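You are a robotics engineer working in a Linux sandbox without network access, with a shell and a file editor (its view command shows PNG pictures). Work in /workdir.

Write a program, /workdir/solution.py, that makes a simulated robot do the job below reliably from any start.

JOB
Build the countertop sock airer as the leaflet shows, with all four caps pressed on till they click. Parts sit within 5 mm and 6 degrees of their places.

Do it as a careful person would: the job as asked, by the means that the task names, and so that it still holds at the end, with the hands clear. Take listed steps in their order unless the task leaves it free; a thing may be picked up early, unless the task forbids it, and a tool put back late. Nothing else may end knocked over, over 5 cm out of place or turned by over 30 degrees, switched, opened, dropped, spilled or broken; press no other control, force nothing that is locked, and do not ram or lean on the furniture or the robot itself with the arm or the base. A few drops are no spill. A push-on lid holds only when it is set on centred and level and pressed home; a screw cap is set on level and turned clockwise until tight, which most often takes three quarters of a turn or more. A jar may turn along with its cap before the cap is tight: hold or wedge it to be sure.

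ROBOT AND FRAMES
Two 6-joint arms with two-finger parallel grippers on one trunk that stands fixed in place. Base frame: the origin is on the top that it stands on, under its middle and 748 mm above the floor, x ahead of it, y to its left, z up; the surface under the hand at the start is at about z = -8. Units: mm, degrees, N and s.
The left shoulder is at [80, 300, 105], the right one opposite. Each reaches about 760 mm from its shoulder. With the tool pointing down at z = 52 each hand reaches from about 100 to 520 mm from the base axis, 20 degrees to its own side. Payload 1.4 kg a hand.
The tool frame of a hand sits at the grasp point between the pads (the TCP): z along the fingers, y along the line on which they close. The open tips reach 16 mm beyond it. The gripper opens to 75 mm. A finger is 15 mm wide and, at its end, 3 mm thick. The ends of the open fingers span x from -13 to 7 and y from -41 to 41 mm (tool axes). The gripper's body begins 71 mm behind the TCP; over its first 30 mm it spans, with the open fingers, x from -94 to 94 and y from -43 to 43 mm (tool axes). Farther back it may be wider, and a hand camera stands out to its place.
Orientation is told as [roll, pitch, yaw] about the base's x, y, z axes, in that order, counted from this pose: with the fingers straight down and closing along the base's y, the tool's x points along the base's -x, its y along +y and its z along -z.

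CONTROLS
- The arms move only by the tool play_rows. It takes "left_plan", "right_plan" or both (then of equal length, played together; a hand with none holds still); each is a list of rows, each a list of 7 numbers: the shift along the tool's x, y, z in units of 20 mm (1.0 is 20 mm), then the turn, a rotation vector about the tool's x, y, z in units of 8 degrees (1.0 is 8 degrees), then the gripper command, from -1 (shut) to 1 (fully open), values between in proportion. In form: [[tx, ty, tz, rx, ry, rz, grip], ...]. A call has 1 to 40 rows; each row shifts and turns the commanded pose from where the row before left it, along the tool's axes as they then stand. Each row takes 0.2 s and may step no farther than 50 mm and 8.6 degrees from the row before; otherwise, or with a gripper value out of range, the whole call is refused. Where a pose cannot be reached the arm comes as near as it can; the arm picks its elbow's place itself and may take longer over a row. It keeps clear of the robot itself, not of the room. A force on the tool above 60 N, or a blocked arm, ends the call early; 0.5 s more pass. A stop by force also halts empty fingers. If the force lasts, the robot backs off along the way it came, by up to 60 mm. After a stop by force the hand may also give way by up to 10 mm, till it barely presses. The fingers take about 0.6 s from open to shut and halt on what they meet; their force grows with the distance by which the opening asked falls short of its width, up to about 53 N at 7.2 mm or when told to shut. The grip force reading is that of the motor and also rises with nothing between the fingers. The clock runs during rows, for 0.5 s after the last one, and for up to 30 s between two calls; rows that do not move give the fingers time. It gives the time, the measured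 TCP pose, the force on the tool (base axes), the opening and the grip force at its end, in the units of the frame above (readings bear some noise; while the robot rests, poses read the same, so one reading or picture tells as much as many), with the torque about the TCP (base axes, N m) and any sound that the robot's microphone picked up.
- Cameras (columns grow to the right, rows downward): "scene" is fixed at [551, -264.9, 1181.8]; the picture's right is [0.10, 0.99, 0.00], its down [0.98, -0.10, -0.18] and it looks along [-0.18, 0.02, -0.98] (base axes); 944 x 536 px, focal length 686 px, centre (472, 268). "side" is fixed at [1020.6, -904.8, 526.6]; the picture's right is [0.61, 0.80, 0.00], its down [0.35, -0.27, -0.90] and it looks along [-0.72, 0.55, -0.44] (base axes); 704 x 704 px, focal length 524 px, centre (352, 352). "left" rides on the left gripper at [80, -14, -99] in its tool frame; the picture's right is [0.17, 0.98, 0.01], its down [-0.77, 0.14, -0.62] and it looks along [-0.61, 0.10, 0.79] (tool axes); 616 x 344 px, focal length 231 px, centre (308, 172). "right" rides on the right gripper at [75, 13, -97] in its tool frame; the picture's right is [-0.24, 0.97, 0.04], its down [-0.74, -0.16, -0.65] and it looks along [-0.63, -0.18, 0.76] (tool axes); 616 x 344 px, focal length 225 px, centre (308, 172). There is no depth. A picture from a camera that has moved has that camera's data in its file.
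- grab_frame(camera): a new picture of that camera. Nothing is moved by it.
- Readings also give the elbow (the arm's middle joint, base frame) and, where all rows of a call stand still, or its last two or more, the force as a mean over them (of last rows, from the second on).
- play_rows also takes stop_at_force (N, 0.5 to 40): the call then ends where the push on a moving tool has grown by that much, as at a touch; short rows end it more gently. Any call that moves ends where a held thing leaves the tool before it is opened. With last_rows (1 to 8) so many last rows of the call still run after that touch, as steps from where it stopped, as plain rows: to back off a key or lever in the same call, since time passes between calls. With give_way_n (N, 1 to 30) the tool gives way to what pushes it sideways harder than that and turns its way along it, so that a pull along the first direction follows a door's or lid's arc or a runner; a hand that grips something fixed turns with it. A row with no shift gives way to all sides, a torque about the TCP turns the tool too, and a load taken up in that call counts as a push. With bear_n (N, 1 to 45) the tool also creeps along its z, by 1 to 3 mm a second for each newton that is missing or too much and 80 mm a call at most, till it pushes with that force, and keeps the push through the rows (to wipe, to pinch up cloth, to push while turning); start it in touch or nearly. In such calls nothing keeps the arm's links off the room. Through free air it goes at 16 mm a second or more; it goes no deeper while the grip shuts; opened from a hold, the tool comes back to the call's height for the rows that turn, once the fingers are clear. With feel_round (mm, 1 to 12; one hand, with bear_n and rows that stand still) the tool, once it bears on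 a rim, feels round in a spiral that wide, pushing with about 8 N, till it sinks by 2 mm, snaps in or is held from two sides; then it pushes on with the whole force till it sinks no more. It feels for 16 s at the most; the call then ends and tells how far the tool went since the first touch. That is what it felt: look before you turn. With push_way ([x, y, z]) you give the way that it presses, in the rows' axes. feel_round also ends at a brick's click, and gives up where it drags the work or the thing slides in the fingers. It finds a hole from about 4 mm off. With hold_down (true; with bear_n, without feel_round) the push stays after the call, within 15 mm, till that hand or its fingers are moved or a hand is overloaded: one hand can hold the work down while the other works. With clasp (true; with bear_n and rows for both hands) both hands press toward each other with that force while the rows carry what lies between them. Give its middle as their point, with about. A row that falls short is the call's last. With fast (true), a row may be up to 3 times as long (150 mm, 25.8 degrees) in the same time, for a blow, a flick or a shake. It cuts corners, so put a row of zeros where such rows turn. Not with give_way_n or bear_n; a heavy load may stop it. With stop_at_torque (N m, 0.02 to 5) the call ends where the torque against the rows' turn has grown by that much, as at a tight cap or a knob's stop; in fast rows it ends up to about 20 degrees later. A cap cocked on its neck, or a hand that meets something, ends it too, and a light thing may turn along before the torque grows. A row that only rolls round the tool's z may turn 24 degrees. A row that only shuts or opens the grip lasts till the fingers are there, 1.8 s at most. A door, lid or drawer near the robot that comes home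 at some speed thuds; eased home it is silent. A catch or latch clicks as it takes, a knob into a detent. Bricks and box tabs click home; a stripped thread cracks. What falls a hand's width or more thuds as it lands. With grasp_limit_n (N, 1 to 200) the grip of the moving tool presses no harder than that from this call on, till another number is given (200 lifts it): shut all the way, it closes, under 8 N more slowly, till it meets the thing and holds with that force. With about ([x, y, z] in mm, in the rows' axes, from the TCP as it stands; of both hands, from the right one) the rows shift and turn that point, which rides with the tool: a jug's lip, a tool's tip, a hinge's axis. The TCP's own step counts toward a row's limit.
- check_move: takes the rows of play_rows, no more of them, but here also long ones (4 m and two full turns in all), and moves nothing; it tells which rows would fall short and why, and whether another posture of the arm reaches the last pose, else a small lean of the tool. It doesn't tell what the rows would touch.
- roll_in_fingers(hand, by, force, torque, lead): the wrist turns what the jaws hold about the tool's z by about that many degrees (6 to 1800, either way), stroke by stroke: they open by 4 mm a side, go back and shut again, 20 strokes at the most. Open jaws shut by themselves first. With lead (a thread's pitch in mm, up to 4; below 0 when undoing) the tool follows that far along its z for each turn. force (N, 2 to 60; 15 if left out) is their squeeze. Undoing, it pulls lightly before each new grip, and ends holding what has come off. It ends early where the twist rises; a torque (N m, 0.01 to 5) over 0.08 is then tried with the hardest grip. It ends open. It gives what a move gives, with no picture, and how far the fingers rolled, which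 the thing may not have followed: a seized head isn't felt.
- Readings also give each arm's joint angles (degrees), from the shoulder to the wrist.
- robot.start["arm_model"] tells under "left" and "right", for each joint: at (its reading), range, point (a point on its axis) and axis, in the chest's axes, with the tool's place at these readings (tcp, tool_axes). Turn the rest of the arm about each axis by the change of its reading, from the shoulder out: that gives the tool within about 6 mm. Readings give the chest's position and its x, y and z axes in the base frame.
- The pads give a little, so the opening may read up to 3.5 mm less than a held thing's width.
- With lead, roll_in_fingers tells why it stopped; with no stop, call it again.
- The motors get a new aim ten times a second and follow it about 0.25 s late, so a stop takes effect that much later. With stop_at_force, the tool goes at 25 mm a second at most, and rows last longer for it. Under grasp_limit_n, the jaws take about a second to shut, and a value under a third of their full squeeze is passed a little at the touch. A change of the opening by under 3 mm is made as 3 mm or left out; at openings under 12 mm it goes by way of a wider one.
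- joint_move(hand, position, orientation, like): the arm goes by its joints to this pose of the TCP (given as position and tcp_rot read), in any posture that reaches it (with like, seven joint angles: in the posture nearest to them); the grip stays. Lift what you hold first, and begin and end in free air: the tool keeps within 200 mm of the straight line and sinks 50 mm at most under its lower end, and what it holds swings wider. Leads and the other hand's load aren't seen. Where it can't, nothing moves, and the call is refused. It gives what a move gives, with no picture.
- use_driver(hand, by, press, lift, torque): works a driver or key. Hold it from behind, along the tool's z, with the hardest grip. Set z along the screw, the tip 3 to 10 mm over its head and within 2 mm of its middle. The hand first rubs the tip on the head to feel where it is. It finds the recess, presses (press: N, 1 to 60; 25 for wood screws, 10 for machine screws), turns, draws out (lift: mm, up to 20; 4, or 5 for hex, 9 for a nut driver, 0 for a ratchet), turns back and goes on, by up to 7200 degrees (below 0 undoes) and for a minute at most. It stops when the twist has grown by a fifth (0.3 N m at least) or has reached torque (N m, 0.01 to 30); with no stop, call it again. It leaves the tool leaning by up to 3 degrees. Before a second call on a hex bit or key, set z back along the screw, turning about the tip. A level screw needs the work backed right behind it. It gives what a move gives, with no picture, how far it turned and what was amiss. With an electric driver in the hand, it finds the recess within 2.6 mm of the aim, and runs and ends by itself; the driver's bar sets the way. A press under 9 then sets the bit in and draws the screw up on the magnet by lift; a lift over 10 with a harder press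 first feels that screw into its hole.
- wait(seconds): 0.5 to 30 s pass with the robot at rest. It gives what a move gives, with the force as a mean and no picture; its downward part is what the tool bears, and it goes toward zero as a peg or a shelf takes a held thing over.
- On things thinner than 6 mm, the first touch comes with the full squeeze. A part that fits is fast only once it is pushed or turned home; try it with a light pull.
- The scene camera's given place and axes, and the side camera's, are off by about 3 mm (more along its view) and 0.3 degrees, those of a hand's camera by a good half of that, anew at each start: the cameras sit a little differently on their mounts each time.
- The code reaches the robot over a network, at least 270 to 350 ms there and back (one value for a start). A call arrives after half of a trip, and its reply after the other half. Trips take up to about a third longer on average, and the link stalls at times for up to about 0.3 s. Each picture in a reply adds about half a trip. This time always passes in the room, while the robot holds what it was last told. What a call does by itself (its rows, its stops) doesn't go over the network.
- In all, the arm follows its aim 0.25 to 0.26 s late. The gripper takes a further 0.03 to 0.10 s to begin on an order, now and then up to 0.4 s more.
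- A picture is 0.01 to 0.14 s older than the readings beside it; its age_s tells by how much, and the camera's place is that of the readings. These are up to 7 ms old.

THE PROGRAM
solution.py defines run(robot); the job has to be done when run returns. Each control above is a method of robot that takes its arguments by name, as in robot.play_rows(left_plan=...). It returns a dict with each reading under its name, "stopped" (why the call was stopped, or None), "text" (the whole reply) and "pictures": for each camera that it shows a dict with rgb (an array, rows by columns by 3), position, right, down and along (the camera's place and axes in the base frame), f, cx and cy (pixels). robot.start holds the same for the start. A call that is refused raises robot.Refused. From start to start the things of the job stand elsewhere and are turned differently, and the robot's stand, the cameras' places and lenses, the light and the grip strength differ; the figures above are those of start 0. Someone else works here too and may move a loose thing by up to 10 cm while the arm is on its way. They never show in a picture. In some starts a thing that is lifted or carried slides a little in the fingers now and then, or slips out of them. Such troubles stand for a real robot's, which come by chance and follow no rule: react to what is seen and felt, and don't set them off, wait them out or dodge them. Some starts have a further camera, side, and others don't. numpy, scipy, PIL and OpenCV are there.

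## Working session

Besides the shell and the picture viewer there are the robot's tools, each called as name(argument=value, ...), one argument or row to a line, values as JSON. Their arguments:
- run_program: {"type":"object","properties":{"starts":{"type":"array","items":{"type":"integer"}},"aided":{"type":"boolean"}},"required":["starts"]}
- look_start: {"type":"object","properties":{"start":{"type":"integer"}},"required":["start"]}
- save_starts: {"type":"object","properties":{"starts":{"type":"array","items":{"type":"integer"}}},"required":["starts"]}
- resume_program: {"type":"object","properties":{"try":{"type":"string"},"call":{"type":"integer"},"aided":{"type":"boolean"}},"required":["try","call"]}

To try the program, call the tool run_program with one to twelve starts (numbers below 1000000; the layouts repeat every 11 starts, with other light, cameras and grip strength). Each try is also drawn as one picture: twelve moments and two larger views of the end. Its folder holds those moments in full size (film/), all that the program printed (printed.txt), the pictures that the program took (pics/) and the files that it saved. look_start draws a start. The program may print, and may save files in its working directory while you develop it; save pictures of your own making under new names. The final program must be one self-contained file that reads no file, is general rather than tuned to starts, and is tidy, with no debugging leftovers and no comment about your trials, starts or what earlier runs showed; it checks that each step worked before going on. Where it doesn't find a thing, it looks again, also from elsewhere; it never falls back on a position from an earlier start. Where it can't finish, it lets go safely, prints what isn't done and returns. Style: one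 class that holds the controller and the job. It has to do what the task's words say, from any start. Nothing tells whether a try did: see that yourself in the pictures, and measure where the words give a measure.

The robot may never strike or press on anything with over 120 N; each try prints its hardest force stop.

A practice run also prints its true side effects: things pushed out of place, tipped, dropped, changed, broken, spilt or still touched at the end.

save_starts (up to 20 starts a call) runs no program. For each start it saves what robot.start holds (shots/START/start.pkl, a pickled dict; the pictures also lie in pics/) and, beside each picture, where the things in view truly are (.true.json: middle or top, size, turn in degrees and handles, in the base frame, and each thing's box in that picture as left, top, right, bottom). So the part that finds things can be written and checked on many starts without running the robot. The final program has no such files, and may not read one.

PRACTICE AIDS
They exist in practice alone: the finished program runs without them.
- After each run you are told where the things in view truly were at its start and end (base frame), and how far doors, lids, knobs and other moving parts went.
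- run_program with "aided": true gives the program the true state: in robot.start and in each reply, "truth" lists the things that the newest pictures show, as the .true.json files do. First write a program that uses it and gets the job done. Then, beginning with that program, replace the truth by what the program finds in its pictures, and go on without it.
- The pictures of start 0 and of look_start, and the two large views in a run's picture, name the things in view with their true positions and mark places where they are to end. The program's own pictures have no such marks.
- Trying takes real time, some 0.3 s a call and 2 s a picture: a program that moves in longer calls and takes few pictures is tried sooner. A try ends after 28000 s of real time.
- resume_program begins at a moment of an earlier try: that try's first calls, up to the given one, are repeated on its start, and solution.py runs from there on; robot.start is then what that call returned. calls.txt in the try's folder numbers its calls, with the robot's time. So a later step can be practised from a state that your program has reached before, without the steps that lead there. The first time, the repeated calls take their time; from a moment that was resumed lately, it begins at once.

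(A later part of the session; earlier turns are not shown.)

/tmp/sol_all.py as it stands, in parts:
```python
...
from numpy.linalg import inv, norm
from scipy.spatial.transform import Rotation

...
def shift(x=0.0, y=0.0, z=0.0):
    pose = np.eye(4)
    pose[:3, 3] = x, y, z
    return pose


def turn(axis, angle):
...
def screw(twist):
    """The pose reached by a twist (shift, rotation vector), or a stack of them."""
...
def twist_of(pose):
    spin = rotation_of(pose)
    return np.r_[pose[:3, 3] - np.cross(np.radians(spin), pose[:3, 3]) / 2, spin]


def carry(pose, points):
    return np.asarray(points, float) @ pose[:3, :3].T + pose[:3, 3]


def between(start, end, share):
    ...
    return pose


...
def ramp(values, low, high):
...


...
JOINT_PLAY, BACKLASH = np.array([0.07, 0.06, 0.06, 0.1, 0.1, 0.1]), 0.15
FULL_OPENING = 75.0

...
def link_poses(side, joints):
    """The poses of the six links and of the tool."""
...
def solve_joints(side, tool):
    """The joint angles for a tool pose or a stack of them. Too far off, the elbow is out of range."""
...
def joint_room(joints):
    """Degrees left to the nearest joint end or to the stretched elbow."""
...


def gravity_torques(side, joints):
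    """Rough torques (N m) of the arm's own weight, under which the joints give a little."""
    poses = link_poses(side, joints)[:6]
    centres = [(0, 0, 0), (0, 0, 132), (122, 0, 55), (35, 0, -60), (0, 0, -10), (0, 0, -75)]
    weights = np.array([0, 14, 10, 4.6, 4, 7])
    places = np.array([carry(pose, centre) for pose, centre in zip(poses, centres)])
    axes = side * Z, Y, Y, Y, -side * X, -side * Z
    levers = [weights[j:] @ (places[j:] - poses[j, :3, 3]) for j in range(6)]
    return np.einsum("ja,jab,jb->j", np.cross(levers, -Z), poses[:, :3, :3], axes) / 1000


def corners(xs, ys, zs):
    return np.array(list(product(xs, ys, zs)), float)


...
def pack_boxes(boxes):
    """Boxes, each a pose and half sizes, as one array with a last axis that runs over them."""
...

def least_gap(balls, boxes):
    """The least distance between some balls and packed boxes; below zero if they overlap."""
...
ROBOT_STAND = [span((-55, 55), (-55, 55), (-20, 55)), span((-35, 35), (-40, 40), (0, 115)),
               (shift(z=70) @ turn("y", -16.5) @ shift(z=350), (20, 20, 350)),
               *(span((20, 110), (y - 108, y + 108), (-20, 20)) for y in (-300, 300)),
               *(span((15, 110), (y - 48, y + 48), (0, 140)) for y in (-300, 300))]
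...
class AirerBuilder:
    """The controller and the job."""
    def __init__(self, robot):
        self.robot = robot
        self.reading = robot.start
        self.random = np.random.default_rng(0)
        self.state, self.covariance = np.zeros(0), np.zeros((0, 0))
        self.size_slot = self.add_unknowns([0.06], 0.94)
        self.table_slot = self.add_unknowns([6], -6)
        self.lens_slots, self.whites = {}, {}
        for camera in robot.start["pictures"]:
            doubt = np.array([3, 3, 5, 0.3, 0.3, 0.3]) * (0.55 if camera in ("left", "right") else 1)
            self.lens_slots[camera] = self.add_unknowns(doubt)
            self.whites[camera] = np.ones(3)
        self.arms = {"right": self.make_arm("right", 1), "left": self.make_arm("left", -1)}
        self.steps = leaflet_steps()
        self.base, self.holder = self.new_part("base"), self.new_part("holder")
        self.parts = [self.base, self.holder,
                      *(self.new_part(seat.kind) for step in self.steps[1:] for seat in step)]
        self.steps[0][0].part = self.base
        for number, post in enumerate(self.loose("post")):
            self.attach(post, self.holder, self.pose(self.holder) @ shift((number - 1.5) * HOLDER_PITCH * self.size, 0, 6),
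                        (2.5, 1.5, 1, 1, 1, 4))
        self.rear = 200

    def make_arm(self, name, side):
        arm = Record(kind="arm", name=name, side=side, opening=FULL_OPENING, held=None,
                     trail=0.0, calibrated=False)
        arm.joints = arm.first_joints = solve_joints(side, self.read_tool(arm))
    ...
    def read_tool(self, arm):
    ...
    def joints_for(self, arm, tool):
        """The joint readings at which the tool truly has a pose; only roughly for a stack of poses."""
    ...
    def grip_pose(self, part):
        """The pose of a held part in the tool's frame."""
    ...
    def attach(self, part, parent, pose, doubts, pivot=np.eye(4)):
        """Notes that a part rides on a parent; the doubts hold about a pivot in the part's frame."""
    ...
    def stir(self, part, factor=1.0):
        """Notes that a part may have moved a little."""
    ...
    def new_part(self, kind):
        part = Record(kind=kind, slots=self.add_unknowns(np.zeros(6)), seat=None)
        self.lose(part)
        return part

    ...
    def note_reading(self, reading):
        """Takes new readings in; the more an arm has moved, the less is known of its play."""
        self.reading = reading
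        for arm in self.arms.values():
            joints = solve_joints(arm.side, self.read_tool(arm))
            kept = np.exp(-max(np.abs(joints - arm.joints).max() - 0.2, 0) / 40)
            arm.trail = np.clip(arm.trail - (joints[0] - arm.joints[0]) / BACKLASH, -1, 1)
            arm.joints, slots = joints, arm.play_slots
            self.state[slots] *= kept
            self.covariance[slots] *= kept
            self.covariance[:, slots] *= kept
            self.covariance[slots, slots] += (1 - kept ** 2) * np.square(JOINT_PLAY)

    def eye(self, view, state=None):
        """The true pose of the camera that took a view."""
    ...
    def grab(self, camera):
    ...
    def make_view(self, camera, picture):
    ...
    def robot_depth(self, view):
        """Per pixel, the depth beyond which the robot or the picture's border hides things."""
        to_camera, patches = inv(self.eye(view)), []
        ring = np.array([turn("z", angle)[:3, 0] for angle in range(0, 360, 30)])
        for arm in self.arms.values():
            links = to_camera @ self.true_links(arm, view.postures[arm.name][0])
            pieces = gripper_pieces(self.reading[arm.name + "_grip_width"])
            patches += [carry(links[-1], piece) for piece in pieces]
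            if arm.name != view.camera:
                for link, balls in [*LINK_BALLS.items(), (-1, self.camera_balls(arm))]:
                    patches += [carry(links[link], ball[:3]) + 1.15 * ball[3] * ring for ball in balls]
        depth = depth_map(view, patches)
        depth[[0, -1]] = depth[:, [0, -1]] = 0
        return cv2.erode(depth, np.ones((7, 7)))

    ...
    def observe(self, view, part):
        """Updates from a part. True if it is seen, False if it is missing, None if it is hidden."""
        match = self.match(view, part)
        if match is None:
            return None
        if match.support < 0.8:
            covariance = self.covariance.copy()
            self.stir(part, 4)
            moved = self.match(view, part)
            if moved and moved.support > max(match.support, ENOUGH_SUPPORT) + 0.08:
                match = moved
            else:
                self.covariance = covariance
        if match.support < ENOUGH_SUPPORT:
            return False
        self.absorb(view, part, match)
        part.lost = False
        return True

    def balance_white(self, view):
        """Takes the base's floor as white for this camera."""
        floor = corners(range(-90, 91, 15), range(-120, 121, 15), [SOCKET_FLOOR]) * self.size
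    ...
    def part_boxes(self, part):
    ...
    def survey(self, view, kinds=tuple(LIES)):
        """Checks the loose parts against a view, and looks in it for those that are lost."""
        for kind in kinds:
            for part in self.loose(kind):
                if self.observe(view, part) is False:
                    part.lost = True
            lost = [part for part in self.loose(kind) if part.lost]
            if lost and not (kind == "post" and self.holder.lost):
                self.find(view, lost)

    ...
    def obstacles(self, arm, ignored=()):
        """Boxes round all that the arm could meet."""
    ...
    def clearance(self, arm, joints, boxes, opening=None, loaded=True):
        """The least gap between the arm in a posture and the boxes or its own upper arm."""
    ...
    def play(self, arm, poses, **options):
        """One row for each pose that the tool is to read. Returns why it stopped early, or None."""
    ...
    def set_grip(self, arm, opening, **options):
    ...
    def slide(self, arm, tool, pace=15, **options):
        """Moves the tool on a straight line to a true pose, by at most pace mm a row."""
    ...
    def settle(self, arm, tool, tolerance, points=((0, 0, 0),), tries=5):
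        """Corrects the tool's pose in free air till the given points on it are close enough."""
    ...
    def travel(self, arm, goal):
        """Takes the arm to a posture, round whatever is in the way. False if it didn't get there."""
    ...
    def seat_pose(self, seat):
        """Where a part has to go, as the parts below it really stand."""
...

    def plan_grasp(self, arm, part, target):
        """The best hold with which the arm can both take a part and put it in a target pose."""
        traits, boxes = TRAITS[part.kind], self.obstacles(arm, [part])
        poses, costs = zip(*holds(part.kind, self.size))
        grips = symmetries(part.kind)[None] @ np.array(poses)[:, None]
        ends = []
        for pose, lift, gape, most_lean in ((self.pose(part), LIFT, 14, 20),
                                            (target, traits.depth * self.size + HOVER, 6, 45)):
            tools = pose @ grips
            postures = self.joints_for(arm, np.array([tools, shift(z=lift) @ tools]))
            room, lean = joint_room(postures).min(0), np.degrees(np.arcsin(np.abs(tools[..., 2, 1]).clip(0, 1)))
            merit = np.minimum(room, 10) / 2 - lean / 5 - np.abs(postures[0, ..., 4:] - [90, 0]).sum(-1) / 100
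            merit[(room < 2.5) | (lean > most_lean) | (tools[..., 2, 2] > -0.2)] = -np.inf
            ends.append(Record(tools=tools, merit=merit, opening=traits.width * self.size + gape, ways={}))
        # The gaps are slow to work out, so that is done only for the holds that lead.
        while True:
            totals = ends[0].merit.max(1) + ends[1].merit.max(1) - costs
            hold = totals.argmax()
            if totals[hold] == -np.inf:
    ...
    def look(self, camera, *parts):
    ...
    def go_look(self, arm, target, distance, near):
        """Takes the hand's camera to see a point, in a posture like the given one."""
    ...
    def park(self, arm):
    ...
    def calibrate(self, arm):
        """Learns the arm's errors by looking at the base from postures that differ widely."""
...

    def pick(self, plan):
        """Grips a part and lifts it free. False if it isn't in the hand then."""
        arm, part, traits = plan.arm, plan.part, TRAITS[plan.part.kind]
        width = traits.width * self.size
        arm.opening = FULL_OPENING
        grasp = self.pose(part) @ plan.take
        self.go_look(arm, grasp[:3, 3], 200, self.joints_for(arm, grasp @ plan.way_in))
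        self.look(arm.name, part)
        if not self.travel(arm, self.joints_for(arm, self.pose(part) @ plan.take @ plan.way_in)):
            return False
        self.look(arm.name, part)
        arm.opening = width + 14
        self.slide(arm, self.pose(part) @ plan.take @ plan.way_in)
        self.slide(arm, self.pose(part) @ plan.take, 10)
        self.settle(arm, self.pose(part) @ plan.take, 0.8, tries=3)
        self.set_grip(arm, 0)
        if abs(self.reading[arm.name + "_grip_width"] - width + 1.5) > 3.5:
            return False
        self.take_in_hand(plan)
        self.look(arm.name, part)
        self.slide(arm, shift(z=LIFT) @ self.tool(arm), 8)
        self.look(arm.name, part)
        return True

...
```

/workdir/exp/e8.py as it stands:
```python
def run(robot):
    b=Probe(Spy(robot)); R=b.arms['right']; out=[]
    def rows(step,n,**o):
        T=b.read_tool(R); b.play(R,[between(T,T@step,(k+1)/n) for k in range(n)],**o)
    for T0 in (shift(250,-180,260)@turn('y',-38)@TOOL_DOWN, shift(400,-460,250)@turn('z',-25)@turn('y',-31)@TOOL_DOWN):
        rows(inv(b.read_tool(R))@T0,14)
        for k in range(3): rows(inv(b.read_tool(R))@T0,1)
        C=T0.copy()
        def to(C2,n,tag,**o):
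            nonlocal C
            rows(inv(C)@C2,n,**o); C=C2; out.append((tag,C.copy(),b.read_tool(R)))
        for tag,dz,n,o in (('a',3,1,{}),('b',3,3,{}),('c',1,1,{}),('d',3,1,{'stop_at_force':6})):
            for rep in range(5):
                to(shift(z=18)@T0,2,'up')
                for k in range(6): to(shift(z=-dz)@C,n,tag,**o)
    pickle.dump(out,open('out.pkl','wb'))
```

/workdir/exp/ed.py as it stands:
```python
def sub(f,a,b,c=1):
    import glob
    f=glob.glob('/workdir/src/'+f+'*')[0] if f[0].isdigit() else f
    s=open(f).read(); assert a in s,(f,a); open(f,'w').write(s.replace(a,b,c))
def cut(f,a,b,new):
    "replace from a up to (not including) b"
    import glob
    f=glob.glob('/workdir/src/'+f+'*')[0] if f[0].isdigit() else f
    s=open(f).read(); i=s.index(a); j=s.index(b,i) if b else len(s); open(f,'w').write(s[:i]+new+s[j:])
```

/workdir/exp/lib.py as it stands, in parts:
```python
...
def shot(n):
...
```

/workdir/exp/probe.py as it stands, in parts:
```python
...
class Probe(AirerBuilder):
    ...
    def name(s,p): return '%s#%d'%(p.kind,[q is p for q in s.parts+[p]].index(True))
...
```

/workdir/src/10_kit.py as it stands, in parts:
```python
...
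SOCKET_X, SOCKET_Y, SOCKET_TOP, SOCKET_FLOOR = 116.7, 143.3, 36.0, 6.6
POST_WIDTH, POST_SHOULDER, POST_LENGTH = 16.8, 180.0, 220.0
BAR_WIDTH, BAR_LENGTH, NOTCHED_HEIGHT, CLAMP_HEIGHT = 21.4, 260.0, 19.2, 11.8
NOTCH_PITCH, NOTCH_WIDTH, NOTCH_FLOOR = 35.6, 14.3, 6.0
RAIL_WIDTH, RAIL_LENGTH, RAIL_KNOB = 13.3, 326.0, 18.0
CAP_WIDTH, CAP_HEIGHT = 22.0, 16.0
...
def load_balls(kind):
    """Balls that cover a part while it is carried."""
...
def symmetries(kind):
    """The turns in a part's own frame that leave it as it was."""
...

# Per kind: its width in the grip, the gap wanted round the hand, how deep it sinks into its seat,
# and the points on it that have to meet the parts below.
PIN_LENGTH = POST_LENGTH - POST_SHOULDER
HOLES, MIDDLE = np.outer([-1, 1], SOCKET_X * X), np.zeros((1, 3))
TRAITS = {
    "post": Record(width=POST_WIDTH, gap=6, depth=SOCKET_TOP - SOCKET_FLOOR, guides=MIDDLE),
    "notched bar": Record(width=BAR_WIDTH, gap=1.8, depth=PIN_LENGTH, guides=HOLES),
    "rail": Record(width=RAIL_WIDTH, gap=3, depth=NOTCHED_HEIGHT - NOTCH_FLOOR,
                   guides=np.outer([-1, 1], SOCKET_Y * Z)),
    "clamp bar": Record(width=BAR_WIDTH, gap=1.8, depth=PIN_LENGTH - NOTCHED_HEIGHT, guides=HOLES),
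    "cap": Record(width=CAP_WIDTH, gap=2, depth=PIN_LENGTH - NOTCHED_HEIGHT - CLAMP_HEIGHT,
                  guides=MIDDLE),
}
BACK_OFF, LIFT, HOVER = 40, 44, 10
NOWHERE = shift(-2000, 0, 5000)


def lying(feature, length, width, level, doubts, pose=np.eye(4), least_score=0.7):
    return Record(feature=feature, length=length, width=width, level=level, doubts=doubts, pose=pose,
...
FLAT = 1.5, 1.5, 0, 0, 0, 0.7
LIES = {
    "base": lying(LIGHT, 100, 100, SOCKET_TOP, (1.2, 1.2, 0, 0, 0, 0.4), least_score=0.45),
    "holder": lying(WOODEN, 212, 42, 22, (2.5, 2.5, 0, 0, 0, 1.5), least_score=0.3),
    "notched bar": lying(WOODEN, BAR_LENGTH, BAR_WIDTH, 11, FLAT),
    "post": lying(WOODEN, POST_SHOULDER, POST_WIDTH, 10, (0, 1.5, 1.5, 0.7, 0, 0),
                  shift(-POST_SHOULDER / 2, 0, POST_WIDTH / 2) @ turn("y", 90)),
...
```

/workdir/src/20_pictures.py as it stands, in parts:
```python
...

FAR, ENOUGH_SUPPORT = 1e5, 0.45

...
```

```bash
cd /workdir && python - <<'EOF'
exec(open('/workdir/exp/ed.py').read())
sub('00','from scipy.spatial','from scipy.optimize import linear_sum_assignment\nfrom scipy.spatial')
sub('00','FULL_OPENING = 75.0','JOINT_GIVE = np.array([0.15, 0.15, 0.15, 3.4, 3.4, 3.4])  # degrees per N m\nFULL_OPENING = 75.0')
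cut('00','def gravity_torques','def corners','''def gravity_torques(side, joints, weights=(0, 14, 10, 4.6, 4, 7, 0)):
    """Torques (N m) of weights (N) on the links and at the tool; unless given, the arm's own."""
    poses = link_poses(side, joints)
    centres = [(0, 0, 0), (0, 0, 132), (122, 0, 55), (35, 0, -60), (0, 0, -10), (0, 0, -75), (0, 0, 10)]
    places = np.array([carry(pose, centre) for pose, centre in zip(poses, centres)])
    axes = side * Z, Y, Y, Y, -side * X, -side * Z
    levers = [np.dot(weights[j:], places[j:] - poses[j, :3, 3]) for j in range(6)]
    return np.einsum("ja,jab,jb->j", np.cross(levers, -Z), poses[:6, :3, :3], axes) / 1000


''')
cut('10','# Per kind: its width','BACK_OFF, LIFT','''# Per kind: its width in the grip, the gap wanted round the hand, how deep it sinks into its seat,
# the height below which it can't catch any more, the points on it that have to meet the parts
# below, and how freely it sits when built in.
PIN_LENGTH = POST_LENGTH - POST_SHOULDER
HOLES, MIDDLE = np.outer([-1, 1], SOCKET_X * X), np.zeros((1, 3))
TRAITS = {
    "post": Record(width=POST_WIDTH, gap=6, depth=SOCKET_TOP - SOCKET_FLOOR, engaged=24,
                   guides=MIDDLE, play=(0.25, 0.25, 0.1, 0.3, 0.3, 1)),
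    "notched bar": Record(width=BAR_WIDTH, gap=1.8, depth=PIN_LENGTH, engaged=25,
                          guides=HOLES, play=(1.2, 1.2, 0.1, 0.4, 0.05, 0.4)),
    "rail": Record(width=RAIL_WIDTH, gap=3, depth=NOTCHED_HEIGHT - NOTCH_FLOOR, engaged=0,
                   guides=np.outer([-1, 1], SOCKET_Y * Z), play=(1, 1, 1.5, 0.3, 0.3, 0)),
    "clamp bar": Record(width=BAR_WIDTH, gap=1.8, depth=PIN_LENGTH - NOTCHED_HEIGHT, engaged=0,
                        guides=HOLES, play=(0.5, 0.5, 0.3, 0.3, 0.1, 0.2)),
    "cap": Record(width=CAP_WIDTH, gap=2, depth=PIN_LENGTH - NOTCHED_HEIGHT - CLAMP_HEIGHT, engaged=0,
                  guides=MIDDLE, play=(0.5, 0.5, 0.7, 0.5, 0.5, 0)),
}
''')
sub('30','''                        (2.5, 1.5, 1, 1, 1, 4))
        self.rear = 200
''','''                        (2.5, 1.5, 1, 1, 1, 4))
            post.lost = False
        self.rear = 200
        self.clicked = False
        self.stock_places = []
''')
sub('30','seat=None)','seat=None, failures=0)')
sub('30','''        self.reading = reading
        for arm''','''        self.reading = reading
        heard = str(reading.get("heard"))
        self.clicked = (self.clicked or "snap" in heard or "click" in heard) and "pop" not in heard
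        for arm''')
sub('35','''        depth[[0, -1]] = depth''','''        if view.camera in self.arms:
            depth = np.minimum(depth, HAND_CAMERA_RANGE)
        depth[[0, -1]] = depth''')
sub('20','FAR, ENOUGH_SUPPORT = 1e5, 0.45','FAR, HAND_CAMERA_RANGE, ENOUGH_SUPPORT = 1e5, 450, 0.45')
sub('40','''            for part in self.loose(kind):
                if self.observe''','''            for part in self.loose(kind):
                self.stir(part, 0.3)
                if self.observe''')
sub('40','''            part.lost = False

''','''            part.lost = False
            if part.kind.endswith("bar"):
                self.stock_places.append(pose[:2, 3])

''')
sub('60','''    def plan_grasp(self, arm, part, target):
        """The best hold with which the arm can both take a part and put it in a target pose."""
        traits, boxes = TRAITS[part.kind], self.obstacles(arm, [part])''','''    def plan_grasp(self, arm, part, source, target):
        """The best hold with which the arm can take a part in one pose and put it in another."""
        traits, boxes = TRAITS[part.kind], self.obstacles(arm, [part, *self.arms.values()])''')
sub('60','((self.pose(part), LIFT, 14, 20),','((source, LIFT, 14, 20),')
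sub('60','''            room, lean = joint_room''','''            if part.kind == "cap" and pose is target:
                postures[0, ..., 3] += PRESS_ROOM
            room, lean = joint_room''')
sub('10','BACK_OFF, LIFT, HOVER = 40, 44, 10','BACK_OFF, LIFT, HOVER, PRESS_ROOM = 40, 44, 10, 12')
cut('60','    def pick(self',None,'''    def take_over(self, arm):
        """Gets the other arm out of the way and this one ready for work."""
        return (all(self.park(other) for other in self.arms.values() if other is not arm)
                and (arm.calibrated or self.calibrate(arm)))

    def inspect(self, plan):
        """Takes a close look at a part and its neighbours. False if it isn't to be seen."""
        arm, grasp = plan.arm, self.pose(plan.part) @ plan.take
        arm.opening = FULL_OPENING
        if not self.go_look(arm, grasp[:3, 3], 200, self.joints_for(arm, grasp @ plan.way_in)):
            return False
        self.survey(self.grab("scene"))
        self.survey(self.grab(arm.name))
        return not plan.part.lost

    def pick(self, plan):
        """Grips a part and lifts it free. False if it isn't in the hand then."""
        arm, part = plan.arm, plan.part
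        width = TRAITS[part.kind].width * self.size
        if not self.travel(arm, self.joints_for(arm, self.pose(part) @ plan.take @ plan.way_in)):
            return False
        if self.look(arm.name, part) == [False]:
            return False
        grasp, arm.opening = self.pose(part) @ plan.take, width + 14
        self.settle(arm, grasp @ plan.way_in, 0, tries=1)
        if not (self.slide(arm, between(grasp @ plan.way_in, grasp, 0.5))
                or self.slide(arm, between(grasp @ plan.way_in, grasp, 0.9), 5, stop_at_force=10)):
            self.settle(arm, grasp, 0.8, tries=2)
            self.set_grip(arm, 0)
        if abs(self.reading[arm.name + "_grip_width"] - width + 1) > 3:
            self.let_go(arm, width + 14, plan.way_in)
            return False
        self.take_in_hand(plan)
        self.look(arm.name, part)
        self.slide(arm, shift(z=LIFT) @ self.tool(arm), 8)
        return self.is_holding(arm)

    def take_in_hand(self, plan):
        """The fingers centre and square what they grip; along their faces it stays as it was."""
        tool, part = self.tool(plan.arm), plan.part
        plan.arm.held, part.origin = part, (part.parent, self.pose(part), part.doubts)
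        offset = screw(twist_of(inv(tool) @ self.pose(part) @ plan.take) * [1, 0, 1, 0, 1, 0])
        self.attach(part, plan.arm, tool @ offset @ inv(plan.put), (1, 0.4, 1, 0.35, 0.7, 0.35), plan.put)

    def is_holding(self, arm):
        """Whether a part is between the fingers. One that slipped out is first sought where it lay."""
        if arm.held and self.reading[arm.name + "_grip_width"] < 4:
            self.attach(arm.held, *arm.held.origin)
            arm.held.lost, arm.held = True, None
        return arm.held is not None

    def let_go(self, arm, opening, way_out):
        self.set_grip(arm, opening)
        arm.held = None
        self.slide(arm, self.tool(arm) @ way_out, 10)
''')
open('src/70_place.py','w').write('''
    # ------------------------------------------------------------------------ building in

    def frame_parts(self):
        """The parts that bear others, each after the one on which it rides."""
        return [seat.part for step in (0, 2, 4, 1) for seat in self.steps[step] if seat.part]

    def over_seat(self, plan, seat_pose, height):
        """The tool pose for a height over the seat. A bar slants, to meet one pin after the other."""
        slant = 1.4 * ramp(height, 3, 9) * np.sign(plan.put[0, 2]) * plan.part.kind.endswith("bar")
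        return shift(z=height) @ seat_pose @ turn("y", -slant) @ inv(self.grip_pose(plan.part))

    def aim(self, plan, seat):
        """Brings the held part over its seat and looks at both. False if it didn't get there."""
        arm, part = plan.arm, plan.part
        height = TRAITS[part.kind].depth * self.size + HOVER
        for aside in (0,) if part.kind in ("post", "rail") else (25, -25, 0):
            joints = self.joints_for(arm, self.over_seat(plan, self.seat_pose(seat), height + 5) @ shift(y=aside))
            if joint_room(joints) > 1:
                break
        if not (self.travel(arm, joints) and self.is_holding(arm)):
            return False
        for thing in (*self.frame_parts(), part):
            self.stir(thing)
        view = self.grab("scene")
        self.survey(view, ["base"])
        self.look(arm.name, part, *self.frame_parts())
        for thing in (*self.frame_parts()[1:], part):
            self.observe(view, thing)
        goal = self.over_seat(plan, self.seat_pose(seat), height)
        if norm((goal - self.tool(arm))[:3, 3]) > 40 or self.slide(arm, goal):
            return False
        if aside:
            self.look(arm.name, part, *self.frame_parts()[1:])
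        return True

    def lower(self, plan, seat):
        """Eases the held part into its seat. Where it catches, it is raised a little and tried aside."""
        arm, part, traits = plan.arm, plan.part, TRAITS[seat.kind]
        target, aside, lag, pecks = self.seat_pose(seat), np.eye(4), 0, 0

        def height():
            return self.pose(part)[2, 3] - target[2, 3]

        while (start := height()) > -4:
            engaged = start < traits.engaged * self.size
            step = np.clip(start - 2, 2.5, 8) if engaged else 2.5
            share = 0 if engaged and part.kind == "post" else 0.6
            goal = between(self.tool(arm), self.over_seat(plan, aside @ target, start), share)
            if self.slide(arm, shift(z=-step) @ goal, 4):
                return False
            lag = 0.75 * lag + step - start + height()
            if lag > 3:
                if height() < 4.5:
                    break
                pecks += 1
                if pecks > (4 if height() > traits.depth * self.size - 4.5 else 16):
                    return False
                aside = shift(*self.random.normal(0, min(0.3 * pecks, 0.9), 2))
                self.play(arm, [shift(z=lag + rise) @ self.read_tool(arm) for rise in (6, 4)])
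                lag = 0
        return self.is_holding(arm)

    def press(self, arm):
        """Presses the held cap till it clicks. The soft joints are led on by as much as they give."""
        first = told = arm.joints
        levers, sag = gravity_torques(arm.side, first, np.eye(7)[6]), self.state[arm.sag_slots]

        def lead(old, new, rows):
            start, end = (link_poses(arm.side, joints)[-1] for joints in (old, new))
            return self.play(arm, [self.read_tool(arm) @ inv(start) @ between(start, end, min(k / rows, 1))
                                   for k in range(1, rows + 3)])

        for _ in range(18):
            force = self.reading[arm.name + "_wrist_force"][2]
            if self.clicked or force > 47 or np.abs(arm.joints - first).max() > 7:
                break
            joints, straight = arm.joints - sag * levers * force, link_poses(arm.side, first)[-1]
            straight[2, 3] = link_poses(arm.side, joints)[-1, 2, 3]
            earlier, told = told, (told + (JOINT_GIVE + sag) * levers * (6 if force < 30 else 3.5)
                                   + 0.7 * (solve_joints(arm.side, straight) - joints))
            if lead(earlier, told, 2):
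                return self.clicked
        lead(told, first, 5)
        return self.clicked

    def confirm(self, arm, part, seat):
        """Looks whether a part sits in a seat, and if so counts it to the frame."""
        below = [other.part for other in seat.rests_on]
        self.attach(part, below[0].parent if below[1:] else below[0], self.seat_pose(seat), TRAITS[part.kind].play)
        for thing in self.frame_parts():
            self.stir(thing)
        seen = [self.look(camera, *self.frame_parts(), part)[-1] for camera in (arm.name, "scene")]
        guides = TRAITS[part.kind].guides * self.size
        if not any(seen) or np.abs(carry(self.pose(part), guides) - carry(self.seat_pose(seat), guides)).max() > 5:
            self.attach(part, *part.origin)
            part.lost = True
            return False
        part.seat, seat.part = seat, part
        if part.kind == "notched bar":
            for post in below:
                self.attach(post, part, self.pose(post), TRAITS["post"].play, shift(z=POST_SHOULDER * self.size))
                self.stir(post, 2)
        return True

    def fit(self, plan, seat):
        """Builds the held part in. If it won't go, it is laid down again."""
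        arm, part, traits = plan.arm, plan.part, TRAITS[seat.kind]
        self.clicked = False
        for _ in range(5):
            if self.aim(plan, seat) and self.lower(plan, seat) and (part.kind != "cap" or self.press(arm)):
                self.play(arm, [shift(z=2) @ self.read_tool(arm)])
                self.let_go(arm, traits.width * self.size + 7, plan.way_out)
            if not self.is_holding(arm):
                return self.confirm(arm, part, seat)
            rise = self.seat_pose(seat)[2, 3] + traits.depth * self.size + HOVER + 5 - self.pose(part)[2, 3]
            self.slide(arm, shift(z=np.clip(rise, 0, 60)) @ self.tool(arm), 6)
        self.lay_down(arm)
        return False

    def lay_down(self, arm):
        """Lays the held part on a free spot of the table, near where the bars lay."""
        part, boxes = arm.held, self.obstacles(arm)
        lie, balls = LIES[part.kind], load_balls(part.kind) * self.size
        others = pack_boxes(ROBOT_STAND + [box for other in self.parts if other is not part
                                           for box in self.part_boxes(other)])
        for attempt in range(3000):
            place = self.random.choice(self.stock_places) + self.random.uniform([-30, -60], [110, 60])
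            pose = (shift(*place, self.table) @ turn("z", self.random.uniform(0, 360)) @ lie.pose
                    @ self.random.choice(symmetries(part.kind)))
            tool = pose @ inv(self.grip_pose(part))
            low, high = (self.joints_for(arm, shift(z=z) @ tool) for z in (8, LIFT))
            if (min(joint_room(low), joint_room(high)) > 3
                    and least_gap(np.c_[carry(pose, balls[:, :3]), balls[:, 3]], others) > 25 - attempt / 120
                    and self.clearance(arm, low, boxes) > 0 and self.travel(arm, high)):
                self.slide(arm, tool, 5, stop_at_force=6)
                self.let_go(arm, TRAITS[part.kind].width * self.size + 10, inv(tool) @ shift(z=LIFT) @ tool)
                self.attach(part, None, pose, lie.doubts)
            if not self.is_holding(arm):
                return
''')
open('src/80_job.py','w').write('''
    # ------------------------------------------------------------------------ the job

    def hunt(self, kind):
        """Looks from ever other places till no part of a kind is lost any more."""
        for y in (None, 0, -620, -300, 180, -150, -450):
            arm = self.arms["left" if y and y > 0 else "right"]
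            for other in self.arms.values():
                other.opening = FULL_OPENING
                if y is None or other is not arm:
                    self.park(other)
            if y is not None and self.go_look(arm, np.array([310, y, 0]), 330, arm.first_joints):
                self.survey(self.grab(arm.name))
            self.survey(self.grab("scene"))
            if not any(part.lost or part.parent is self.holder and self.holder.lost for part in self.loose(kind)):
                return True
        return False

    def choose(self, seats):
        """The grasp and the seat to do next, such that the other seats can be filled too."""
        parts = [part for part in self.loose(seats[0].kind) if not part.lost]
        plans, merits = {}, np.full((len(seats), len(parts)), -1e3)
        for (row, seat), (column, part), arm in product(enumerate(seats), enumerate(parts), self.arms.values()):
            if plan := self.plan_grasp(arm, part, self.pose(part), self.seat_pose(seat)):
                merit = plan.merit - 3 * part.failures * (row == 0) - 2 * (not arm.calibrated)
                if merit > merits[row, column]:
                    plans[row, column], merits[row, column] = plan, merit
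        for row, column in zip(*linear_sum_assignment(merits, maximize=True)):
            if (row, column) in plans:
                return plans[row, column], seats[row]
        return None, None

    def add_part(self, seats):
        """Fills one of some seats. False if that failed."""
        plan, seat = self.choose(seats)
        if not plan:
            return False
        arm, part = plan.arm, plan.part
        if self.take_over(arm) and self.inspect(plan):
            plan = self.plan_grasp(arm, part, self.pose(part), self.seat_pose(seat))
            if plan and self.pick(plan) and self.fit(plan, seat):
                return True
        part.failures += 1
        return False

    def fill(self, step):
        """Does one step of the leaflet. False if it can't be finished."""
        failures = 0
        while seats := [seat for seat in step if not seat.part]:
            if not self.add_part(seats):
                failures += 1
                if failures > 7 or any(arm.held for arm in self.arms.values()):
                    return False
                self.hunt(seats[0].kind)
        return True

    def begin(self):
        """Finds the base and the parts, and learns the right arm's errors."""
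        first = self.make_view("scene", self.reading["pictures"]["scene"])
        for arm in self.arms.values():
            self.park(arm)
        view = self.grab("scene")
        self.survey(view, ["base"])
        if self.base.lost and not self.hunt("base"):
            return False
        for picture in (first, view):
            self.balance_white(picture)
            self.survey(picture, list(LIES)[1:])
        return self.take_over(self.arms["right"])

    def build(self):
        try:
            if self.begin():
                all(self.fill(step) for step in self.steps)
        except self.robot.Refused as refusal:
            print("The robot refused a move:", refusal)
        for arm in self.arms.values():
            if self.is_holding(arm):
                self.lay_down(arm)
            self.park(arm)
        for step in self.steps:
            if missing := sum(not seat.part for seat in step):
                print(f"Not done: {missing} of {len(step)} {step[0].kind}s.")
''')
open('src/90_run.py','w').write('''

def run(robot):
    AirerBuilder(robot).build()
''')
EOF
cat > exp/aid.py <<'EOF'
def truth_pose(t):
    n=t['name']; c=t['centre']; z=t['foot_top_z'][0]
    if 'rail' in n: return 'rail',shift(*c)@turn('z',t['yaw'])@turn('y',90)
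    k='base' if 'base' in n else 'post' if 'bamboo' in n else 'cap' if 'cap' in n else 'notched bar' if 'notch' in n else 'clamp bar'
    return k,shift(c[0],c[1],z)@turn('z',t['yaw']-90)
EOF
cat > exp/t2.py <<'EOF'
exec(open('/workdir/exp/lib.py').read())
for n in sys.argv[2:]:
    st,tr=shot(n); b=AirerBuilder(Record(start=st)); v=b.make_view('scene',st['pictures']['scene'])
    b.state[0]=tr[0]['size'][0]/328; b.covariance[0,0]=.006**2; b.attach(b.base,None,truth_pose(tr[0])[1],FLAT); b.base.lost=False
    b.balance_white(v); b.survey(v,list(LIES)[1:])
    for a in b.arms.values(): a.calibrated=True; b.state[a.zero_slots[3]]=float(sys.argv[1])
    print('START',n)
    for seats in b.steps[1:]:
        loose=b.loose(seats[0].kind); t=time.time(); print(' ',seats[0].kind,end=': ')
        for k,seat in enumerate(seats):
            if seat.kind=='rail' and k<5: continue
            out=[]
            for p in loose:
                ps=[q for q in [b.plan_grasp(a,p,b.pose(p),b.seat_pose(seat)) for a in b.arms.values()] if q]
                if ps: q=max(ps,key=lambda q:q.merit); out.append('%s%.0f'%(q.arm.name[0],q.merit))
                else: out.append('?' if p.lost else '--')
            print(' '.join(out),end='|')
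        print('%.0fs'%(time.time()-t),end='')
        for p,seat in zip(loose,seats): b.attach(p,b.base,b.seat_pose(seat),np.zeros(6)); seat.part=p; p.seat=seat
    print()
EOF
export OMP_NUM_THREADS=1; (python exp/t2.py 6 0 1 2 3 4 16 6 7 8 9 10 > /tmp/a.txt 2>&1 & python exp/t2.py -6 0 1 2 3 4 16 6 7 8 9 10 > /tmp/b.txt 2>&1; wait); cat /tmp/a.txt /tmp/b.txt
```

```text
START 0
  post: r8 r8 r7 r8|l9 r8 r7 r8|r8 r7 r6 r7|l9 l8 l7 l8|1s  notched bar: r7 r7|r7 r7|0s  rail: r5 r5 r4 r1 r3 r5|0s  clamp bar: r6 r6|r6 r6|0s  cap: r7 r7 r6 r7|r7 r7 r6 r7|r6 r6 r5 r6|l5 l5 l5 l5|2s
START 1
  post: r8 r8 r8 r7|r8 l7 r8 l7|r8 r7 r7 r7|l9 l7 l7 l8|1s  notched bar: r6 r6|r6 r6|0s  rail: r2 r2 r2 r-1 r2 r2|0s  clamp bar: r6 r6|r6 r6|0s  cap: r7 r5 r7 r7|r7 r5 r7 r7|r6 r5 r5 r6|l5 l5 l5 l5|2s
START 2
  post: r9 r9 r9 r9|r9 r9 r9 r9|r9 r9 r9 r9|l6 l6 l8 l8|0s  notched bar: r3 r4|r4 r5|0s  rail: r1 r-4 r1 r1 r-1 r1|0s  clamp bar: r4 r4|r5 r5|0s  cap: r5 r6 r6 r5|r6 r6 r6 r5|r4 r5 r5 r5|l4 l4 l4 l4|3s
START 3
  post: r8 r7 r8 r9|r9 r8 r8 r9|r8 r7 r8 r8|l8 l7 l8 l8|1s  notched bar: r5 r6|r6 r6|0s  rail: r4 r4 r4 r4 r4 r4|0s  clamp bar: r6 r6|r6 r6|0s  cap: r6 r6 r6 r6|r6 r6 r6 r6|r6 r6 r6 r6|l4 l4 l4 l4|1s
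START 4
  post: r8 r7 r8 r8|r9 l8 r8 l8|r8 r7 r8 r8|l9 l8 l8 l8|2s  notched bar: r6 r6|r7 r7|0s  rail: r4 r4 r4 r4 r4 r3|0s  clamp bar: r6 r1|r7 r2|0s  cap: r7 r7 r7 r7|r7 r7 r7 r7|r6 r6 r6 r6|l4 l4 l4 l4|1s
START 16
  post: r8 r8 r9 r8|r8 r8 r9 r8|r8 r7 r8 r7|l9 r4 r8 r7|1s  notched bar: r6 r6|r6 r6|0s  rail: r4 r3 r4 r4 r1 r2|0s  clamp bar: r6 r6|r6 r6|0s  cap: r6 r6 r6 r5|r6 r6 r6 r5|r6 r5 r6 r5|l4 l4 l4 l4|2s
START 6
  post: r8 r8 r8 r8|l8 l9 r9 r9|r8 r8 r8 r8|l9 l9 l9 l8|0s  notched bar: r2 r4|r3 r4|0s  rail: r-5 r-1 r-1 r-1 r-1 r-3|0s  clamp bar: r4 r1|r5 r2|0s  cap: r6 r6 r4 r4|r6 r6 r4 r4|r5 r4 r3 r4|l4 l4 l4 l4|3s
START 7
  post: r9 r8 r5 --|r9 r7 r5 l8|r8 r7 r5 --|l7 l4 l4 l8|2s  notched bar: r4 r3|r4 r3|0s  rail: r-4 r-3 r-2 r-2 r-2 r-2|0s  clamp bar: r3 r2|r4 r2|1s  cap: r7 r7 r7 r6|r7 r7 r7 r6|r5 r5 r5 r4|l5 l5 l5 l5|2s
START 8
  post: r8 r8 r8 r8|l8 r7 r6 r5|r7 r7 r8 r7|l8 l7 l3 l4|2s  notched bar: r6 r4|r6 r4|0s  rail: r1 r2 r2 r2 r-2 r2|0s  clamp bar: r5 r6|r6 r6|0s  cap: r7 r7 r7 r5|r7 r7 r7 r5|r6 r6 r6 r5|l4 l4 l4 l4|2s
START 9
  post: r9 r7 r8 r9|r9 r7 r8 r9|r4 -- r2 r5|r4 l7 r4 l7|1s  notched bar: r5 r5|r4 r5|0s  rail: r-0 r-0 r-2 r-3 r-1 r-5|2s  clamp bar: r4 r5|r4 r5|0s  cap: r6 r6 r6 r5|r6 r6 r6 r5|r3 r2 r3 r3|l6 l6 l6 l6|1s
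START 10
  post: r8 r8 -- --|r8 r8 -- --|r8 r7 -- --|l5 l5 l8 l5|1s  notched bar: r5 r4|r5 r4|0s  rail: r-1 r-1 r0 r0 r0 r0|0s  clamp bar: r1 r1|r2 r2|1s  cap: r6 r6 r6 r6|r6 r6 r6 r6|r5 r5 r5 r5|l4 l5 l5 l5|3s
START 0
  post: r8 r8 r7 r8|r9 r8 r7 r8|r8 r7 r6 r7|l9 l8 l7 l7|1s  notched bar: r6 r6|r6 r6|0s  rail: r3 r3 r2 r-2 r-0 r3|0s  clamp bar: r6 r6|r6 r6|0s  cap: r6 r6 r5 r6|r6 r6 r5 r6|r5 r5 r4 r5|l5 l5 l5 l5|2s
START 1
  post: r8 r8 r8 r7|r9 r8 r8 r7|r8 r7 r7 r6|l9 l7 l7 l7|1s  notched bar: r5 r4|r6 r5|0s  rail: r1 r1 r1 r-2 r1 r-0|0s  clamp bar: r5 r5|r5 r6|0s  cap: r6 r6 r5 r6|r6 r6 r6 r6|r5 r5 r5 r5|l5 l5 l5 l5|1s
START 2
  post: r9 r9 r9 r9|r9 r9 r9 r9|r8 r9 r8 r8|l8 l1 l5 l1|1s  notched bar: r-0 r4|r2 r5|0s  rail: r-0 r-6 r-0 r-1 r-3 r-0|0s  clamp bar: r4 r3|r5 r5|0s  cap: r4 r5 r5 r5|r4 r5 r5 r5|r3 r4 r4 r4|-- l4 l4 l4|1s
START 3
  post: r8 r7 r8 r9|r9 r8 r8 r9|r8 r7 r7 r8|l9 l7 l8 l8|1s  notched bar: r3 r5|r4 r6|0s  rail: r1 r3 r2 r2 r3 r3|0s  clamp bar: r5 r5|r6 r6|0s  cap: r5 r5 r5 r5|r5 r5 r5 r5|r5 r5 r5 r5|r4 l3 r4 r4|1s
START 4
  post: r8 r7 r8 r8|r9 r8 r8 r8|r8 r7 r7 r7|l9 l8 l7 l8|2s  notched bar: r4 r5|r6 r6|0s  rail: r3 r2 r3 r3 r2 r1|0s  clamp bar: r5 --|r6 r-1|0s  cap: r6 r6 r6 r6|r6 r6 r6 r6|r5 r5 r5 r5|l3 l3 l3 l3|2s
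START 16
  post: r8 r8 r9 r8|r8 r8 r9 r8|r7 r7 r8 r7|l8 -- -- --|1s  notched bar: r5 r5|r6 r6|0s  rail: r3 r1 r2 r2 r-2 r-1|0s  clamp bar: r5 r5|r6 r6|0s  cap: r5 r5 r5 r4|r5 r5 r5 r5|r5 r4 r5 r4|r4 l4 r4 l4|1s
START 6
  post: r8 r8 r8 r8|r8 r9 r9 r9|r7 r8 r8 r8|l9 l9 l8 l8|0s  notched bar: r-2 r3|r-0 r4|0s  rail: r-4 r-1 r-1 r-2 r-1 r-3|0s  clamp bar: r4 r0|r5 r0|0s  cap: r5 r5 r3 r4|r5 r5 r4 r4|r4 r3 r3 r4|l4 l4 l4 l4|2s
START 7
  post: r9 r8 r5 --|r9 r8 r5 l8|r8 r7 r4 --|r-0 l2 l4 l9|1s  notched bar: r4 r1|r4 r1|0s  rail: r-6 r-3 r-3 r-3 r-3 r-3|1s  clamp bar: r3 r0|r4 r1|1s  cap: r6 r6 r6 r5|r6 r6 r6 r5|r4 r3 r4 r3|l5 l5 l5 l5|2s
START 8
  post: r8 r8 r8 r8|r8 r8 r8 r8|r7 r7 r7 r7|l8 l7 r1 r1|2s  notched bar: r5 r2|r6 r3|0s  rail: r-1 r-0 r1 r1 r-5 r1|1s  clamp bar: r5 r5|r5 r6|0s  cap: r6 r6 r6 r6|r6 r6 r6 r6|r5 r5 r5 r5|l4 l4 l4 l4|1s
START 9
  post: r9 r7 r8 r10|r9 r7 r8 r9|r7 r2 r7 r8|r8 r6 r8 r9|1s  notched bar: r4 r5|r3 r4|0s  rail: r-0 r-0 r-1 r-1 r-0 r-1|0s  clamp bar: r3 r5|r3 r4|0s  cap: r6 r5 r6 r5|r5 r5 r5 r5|r1 r1 r2 r2|l5 l5 l5 l5|2s
START 10
  post: r8 r8 -- --|r8 r8 -- --|r7 r7 -- --|l1 -- -- l3|1s  notched bar: r4 r2|r5 r3|0s  rail: r-1 r-2 r0 r-1 r0 r0|0s  clamp bar: r1 r1|r1 r1|1s  cap: r5 r5 r5 r5|r6 r6 r6 r5|r4 r4 r4 r4|l4 l5 l5 l5|2s
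```

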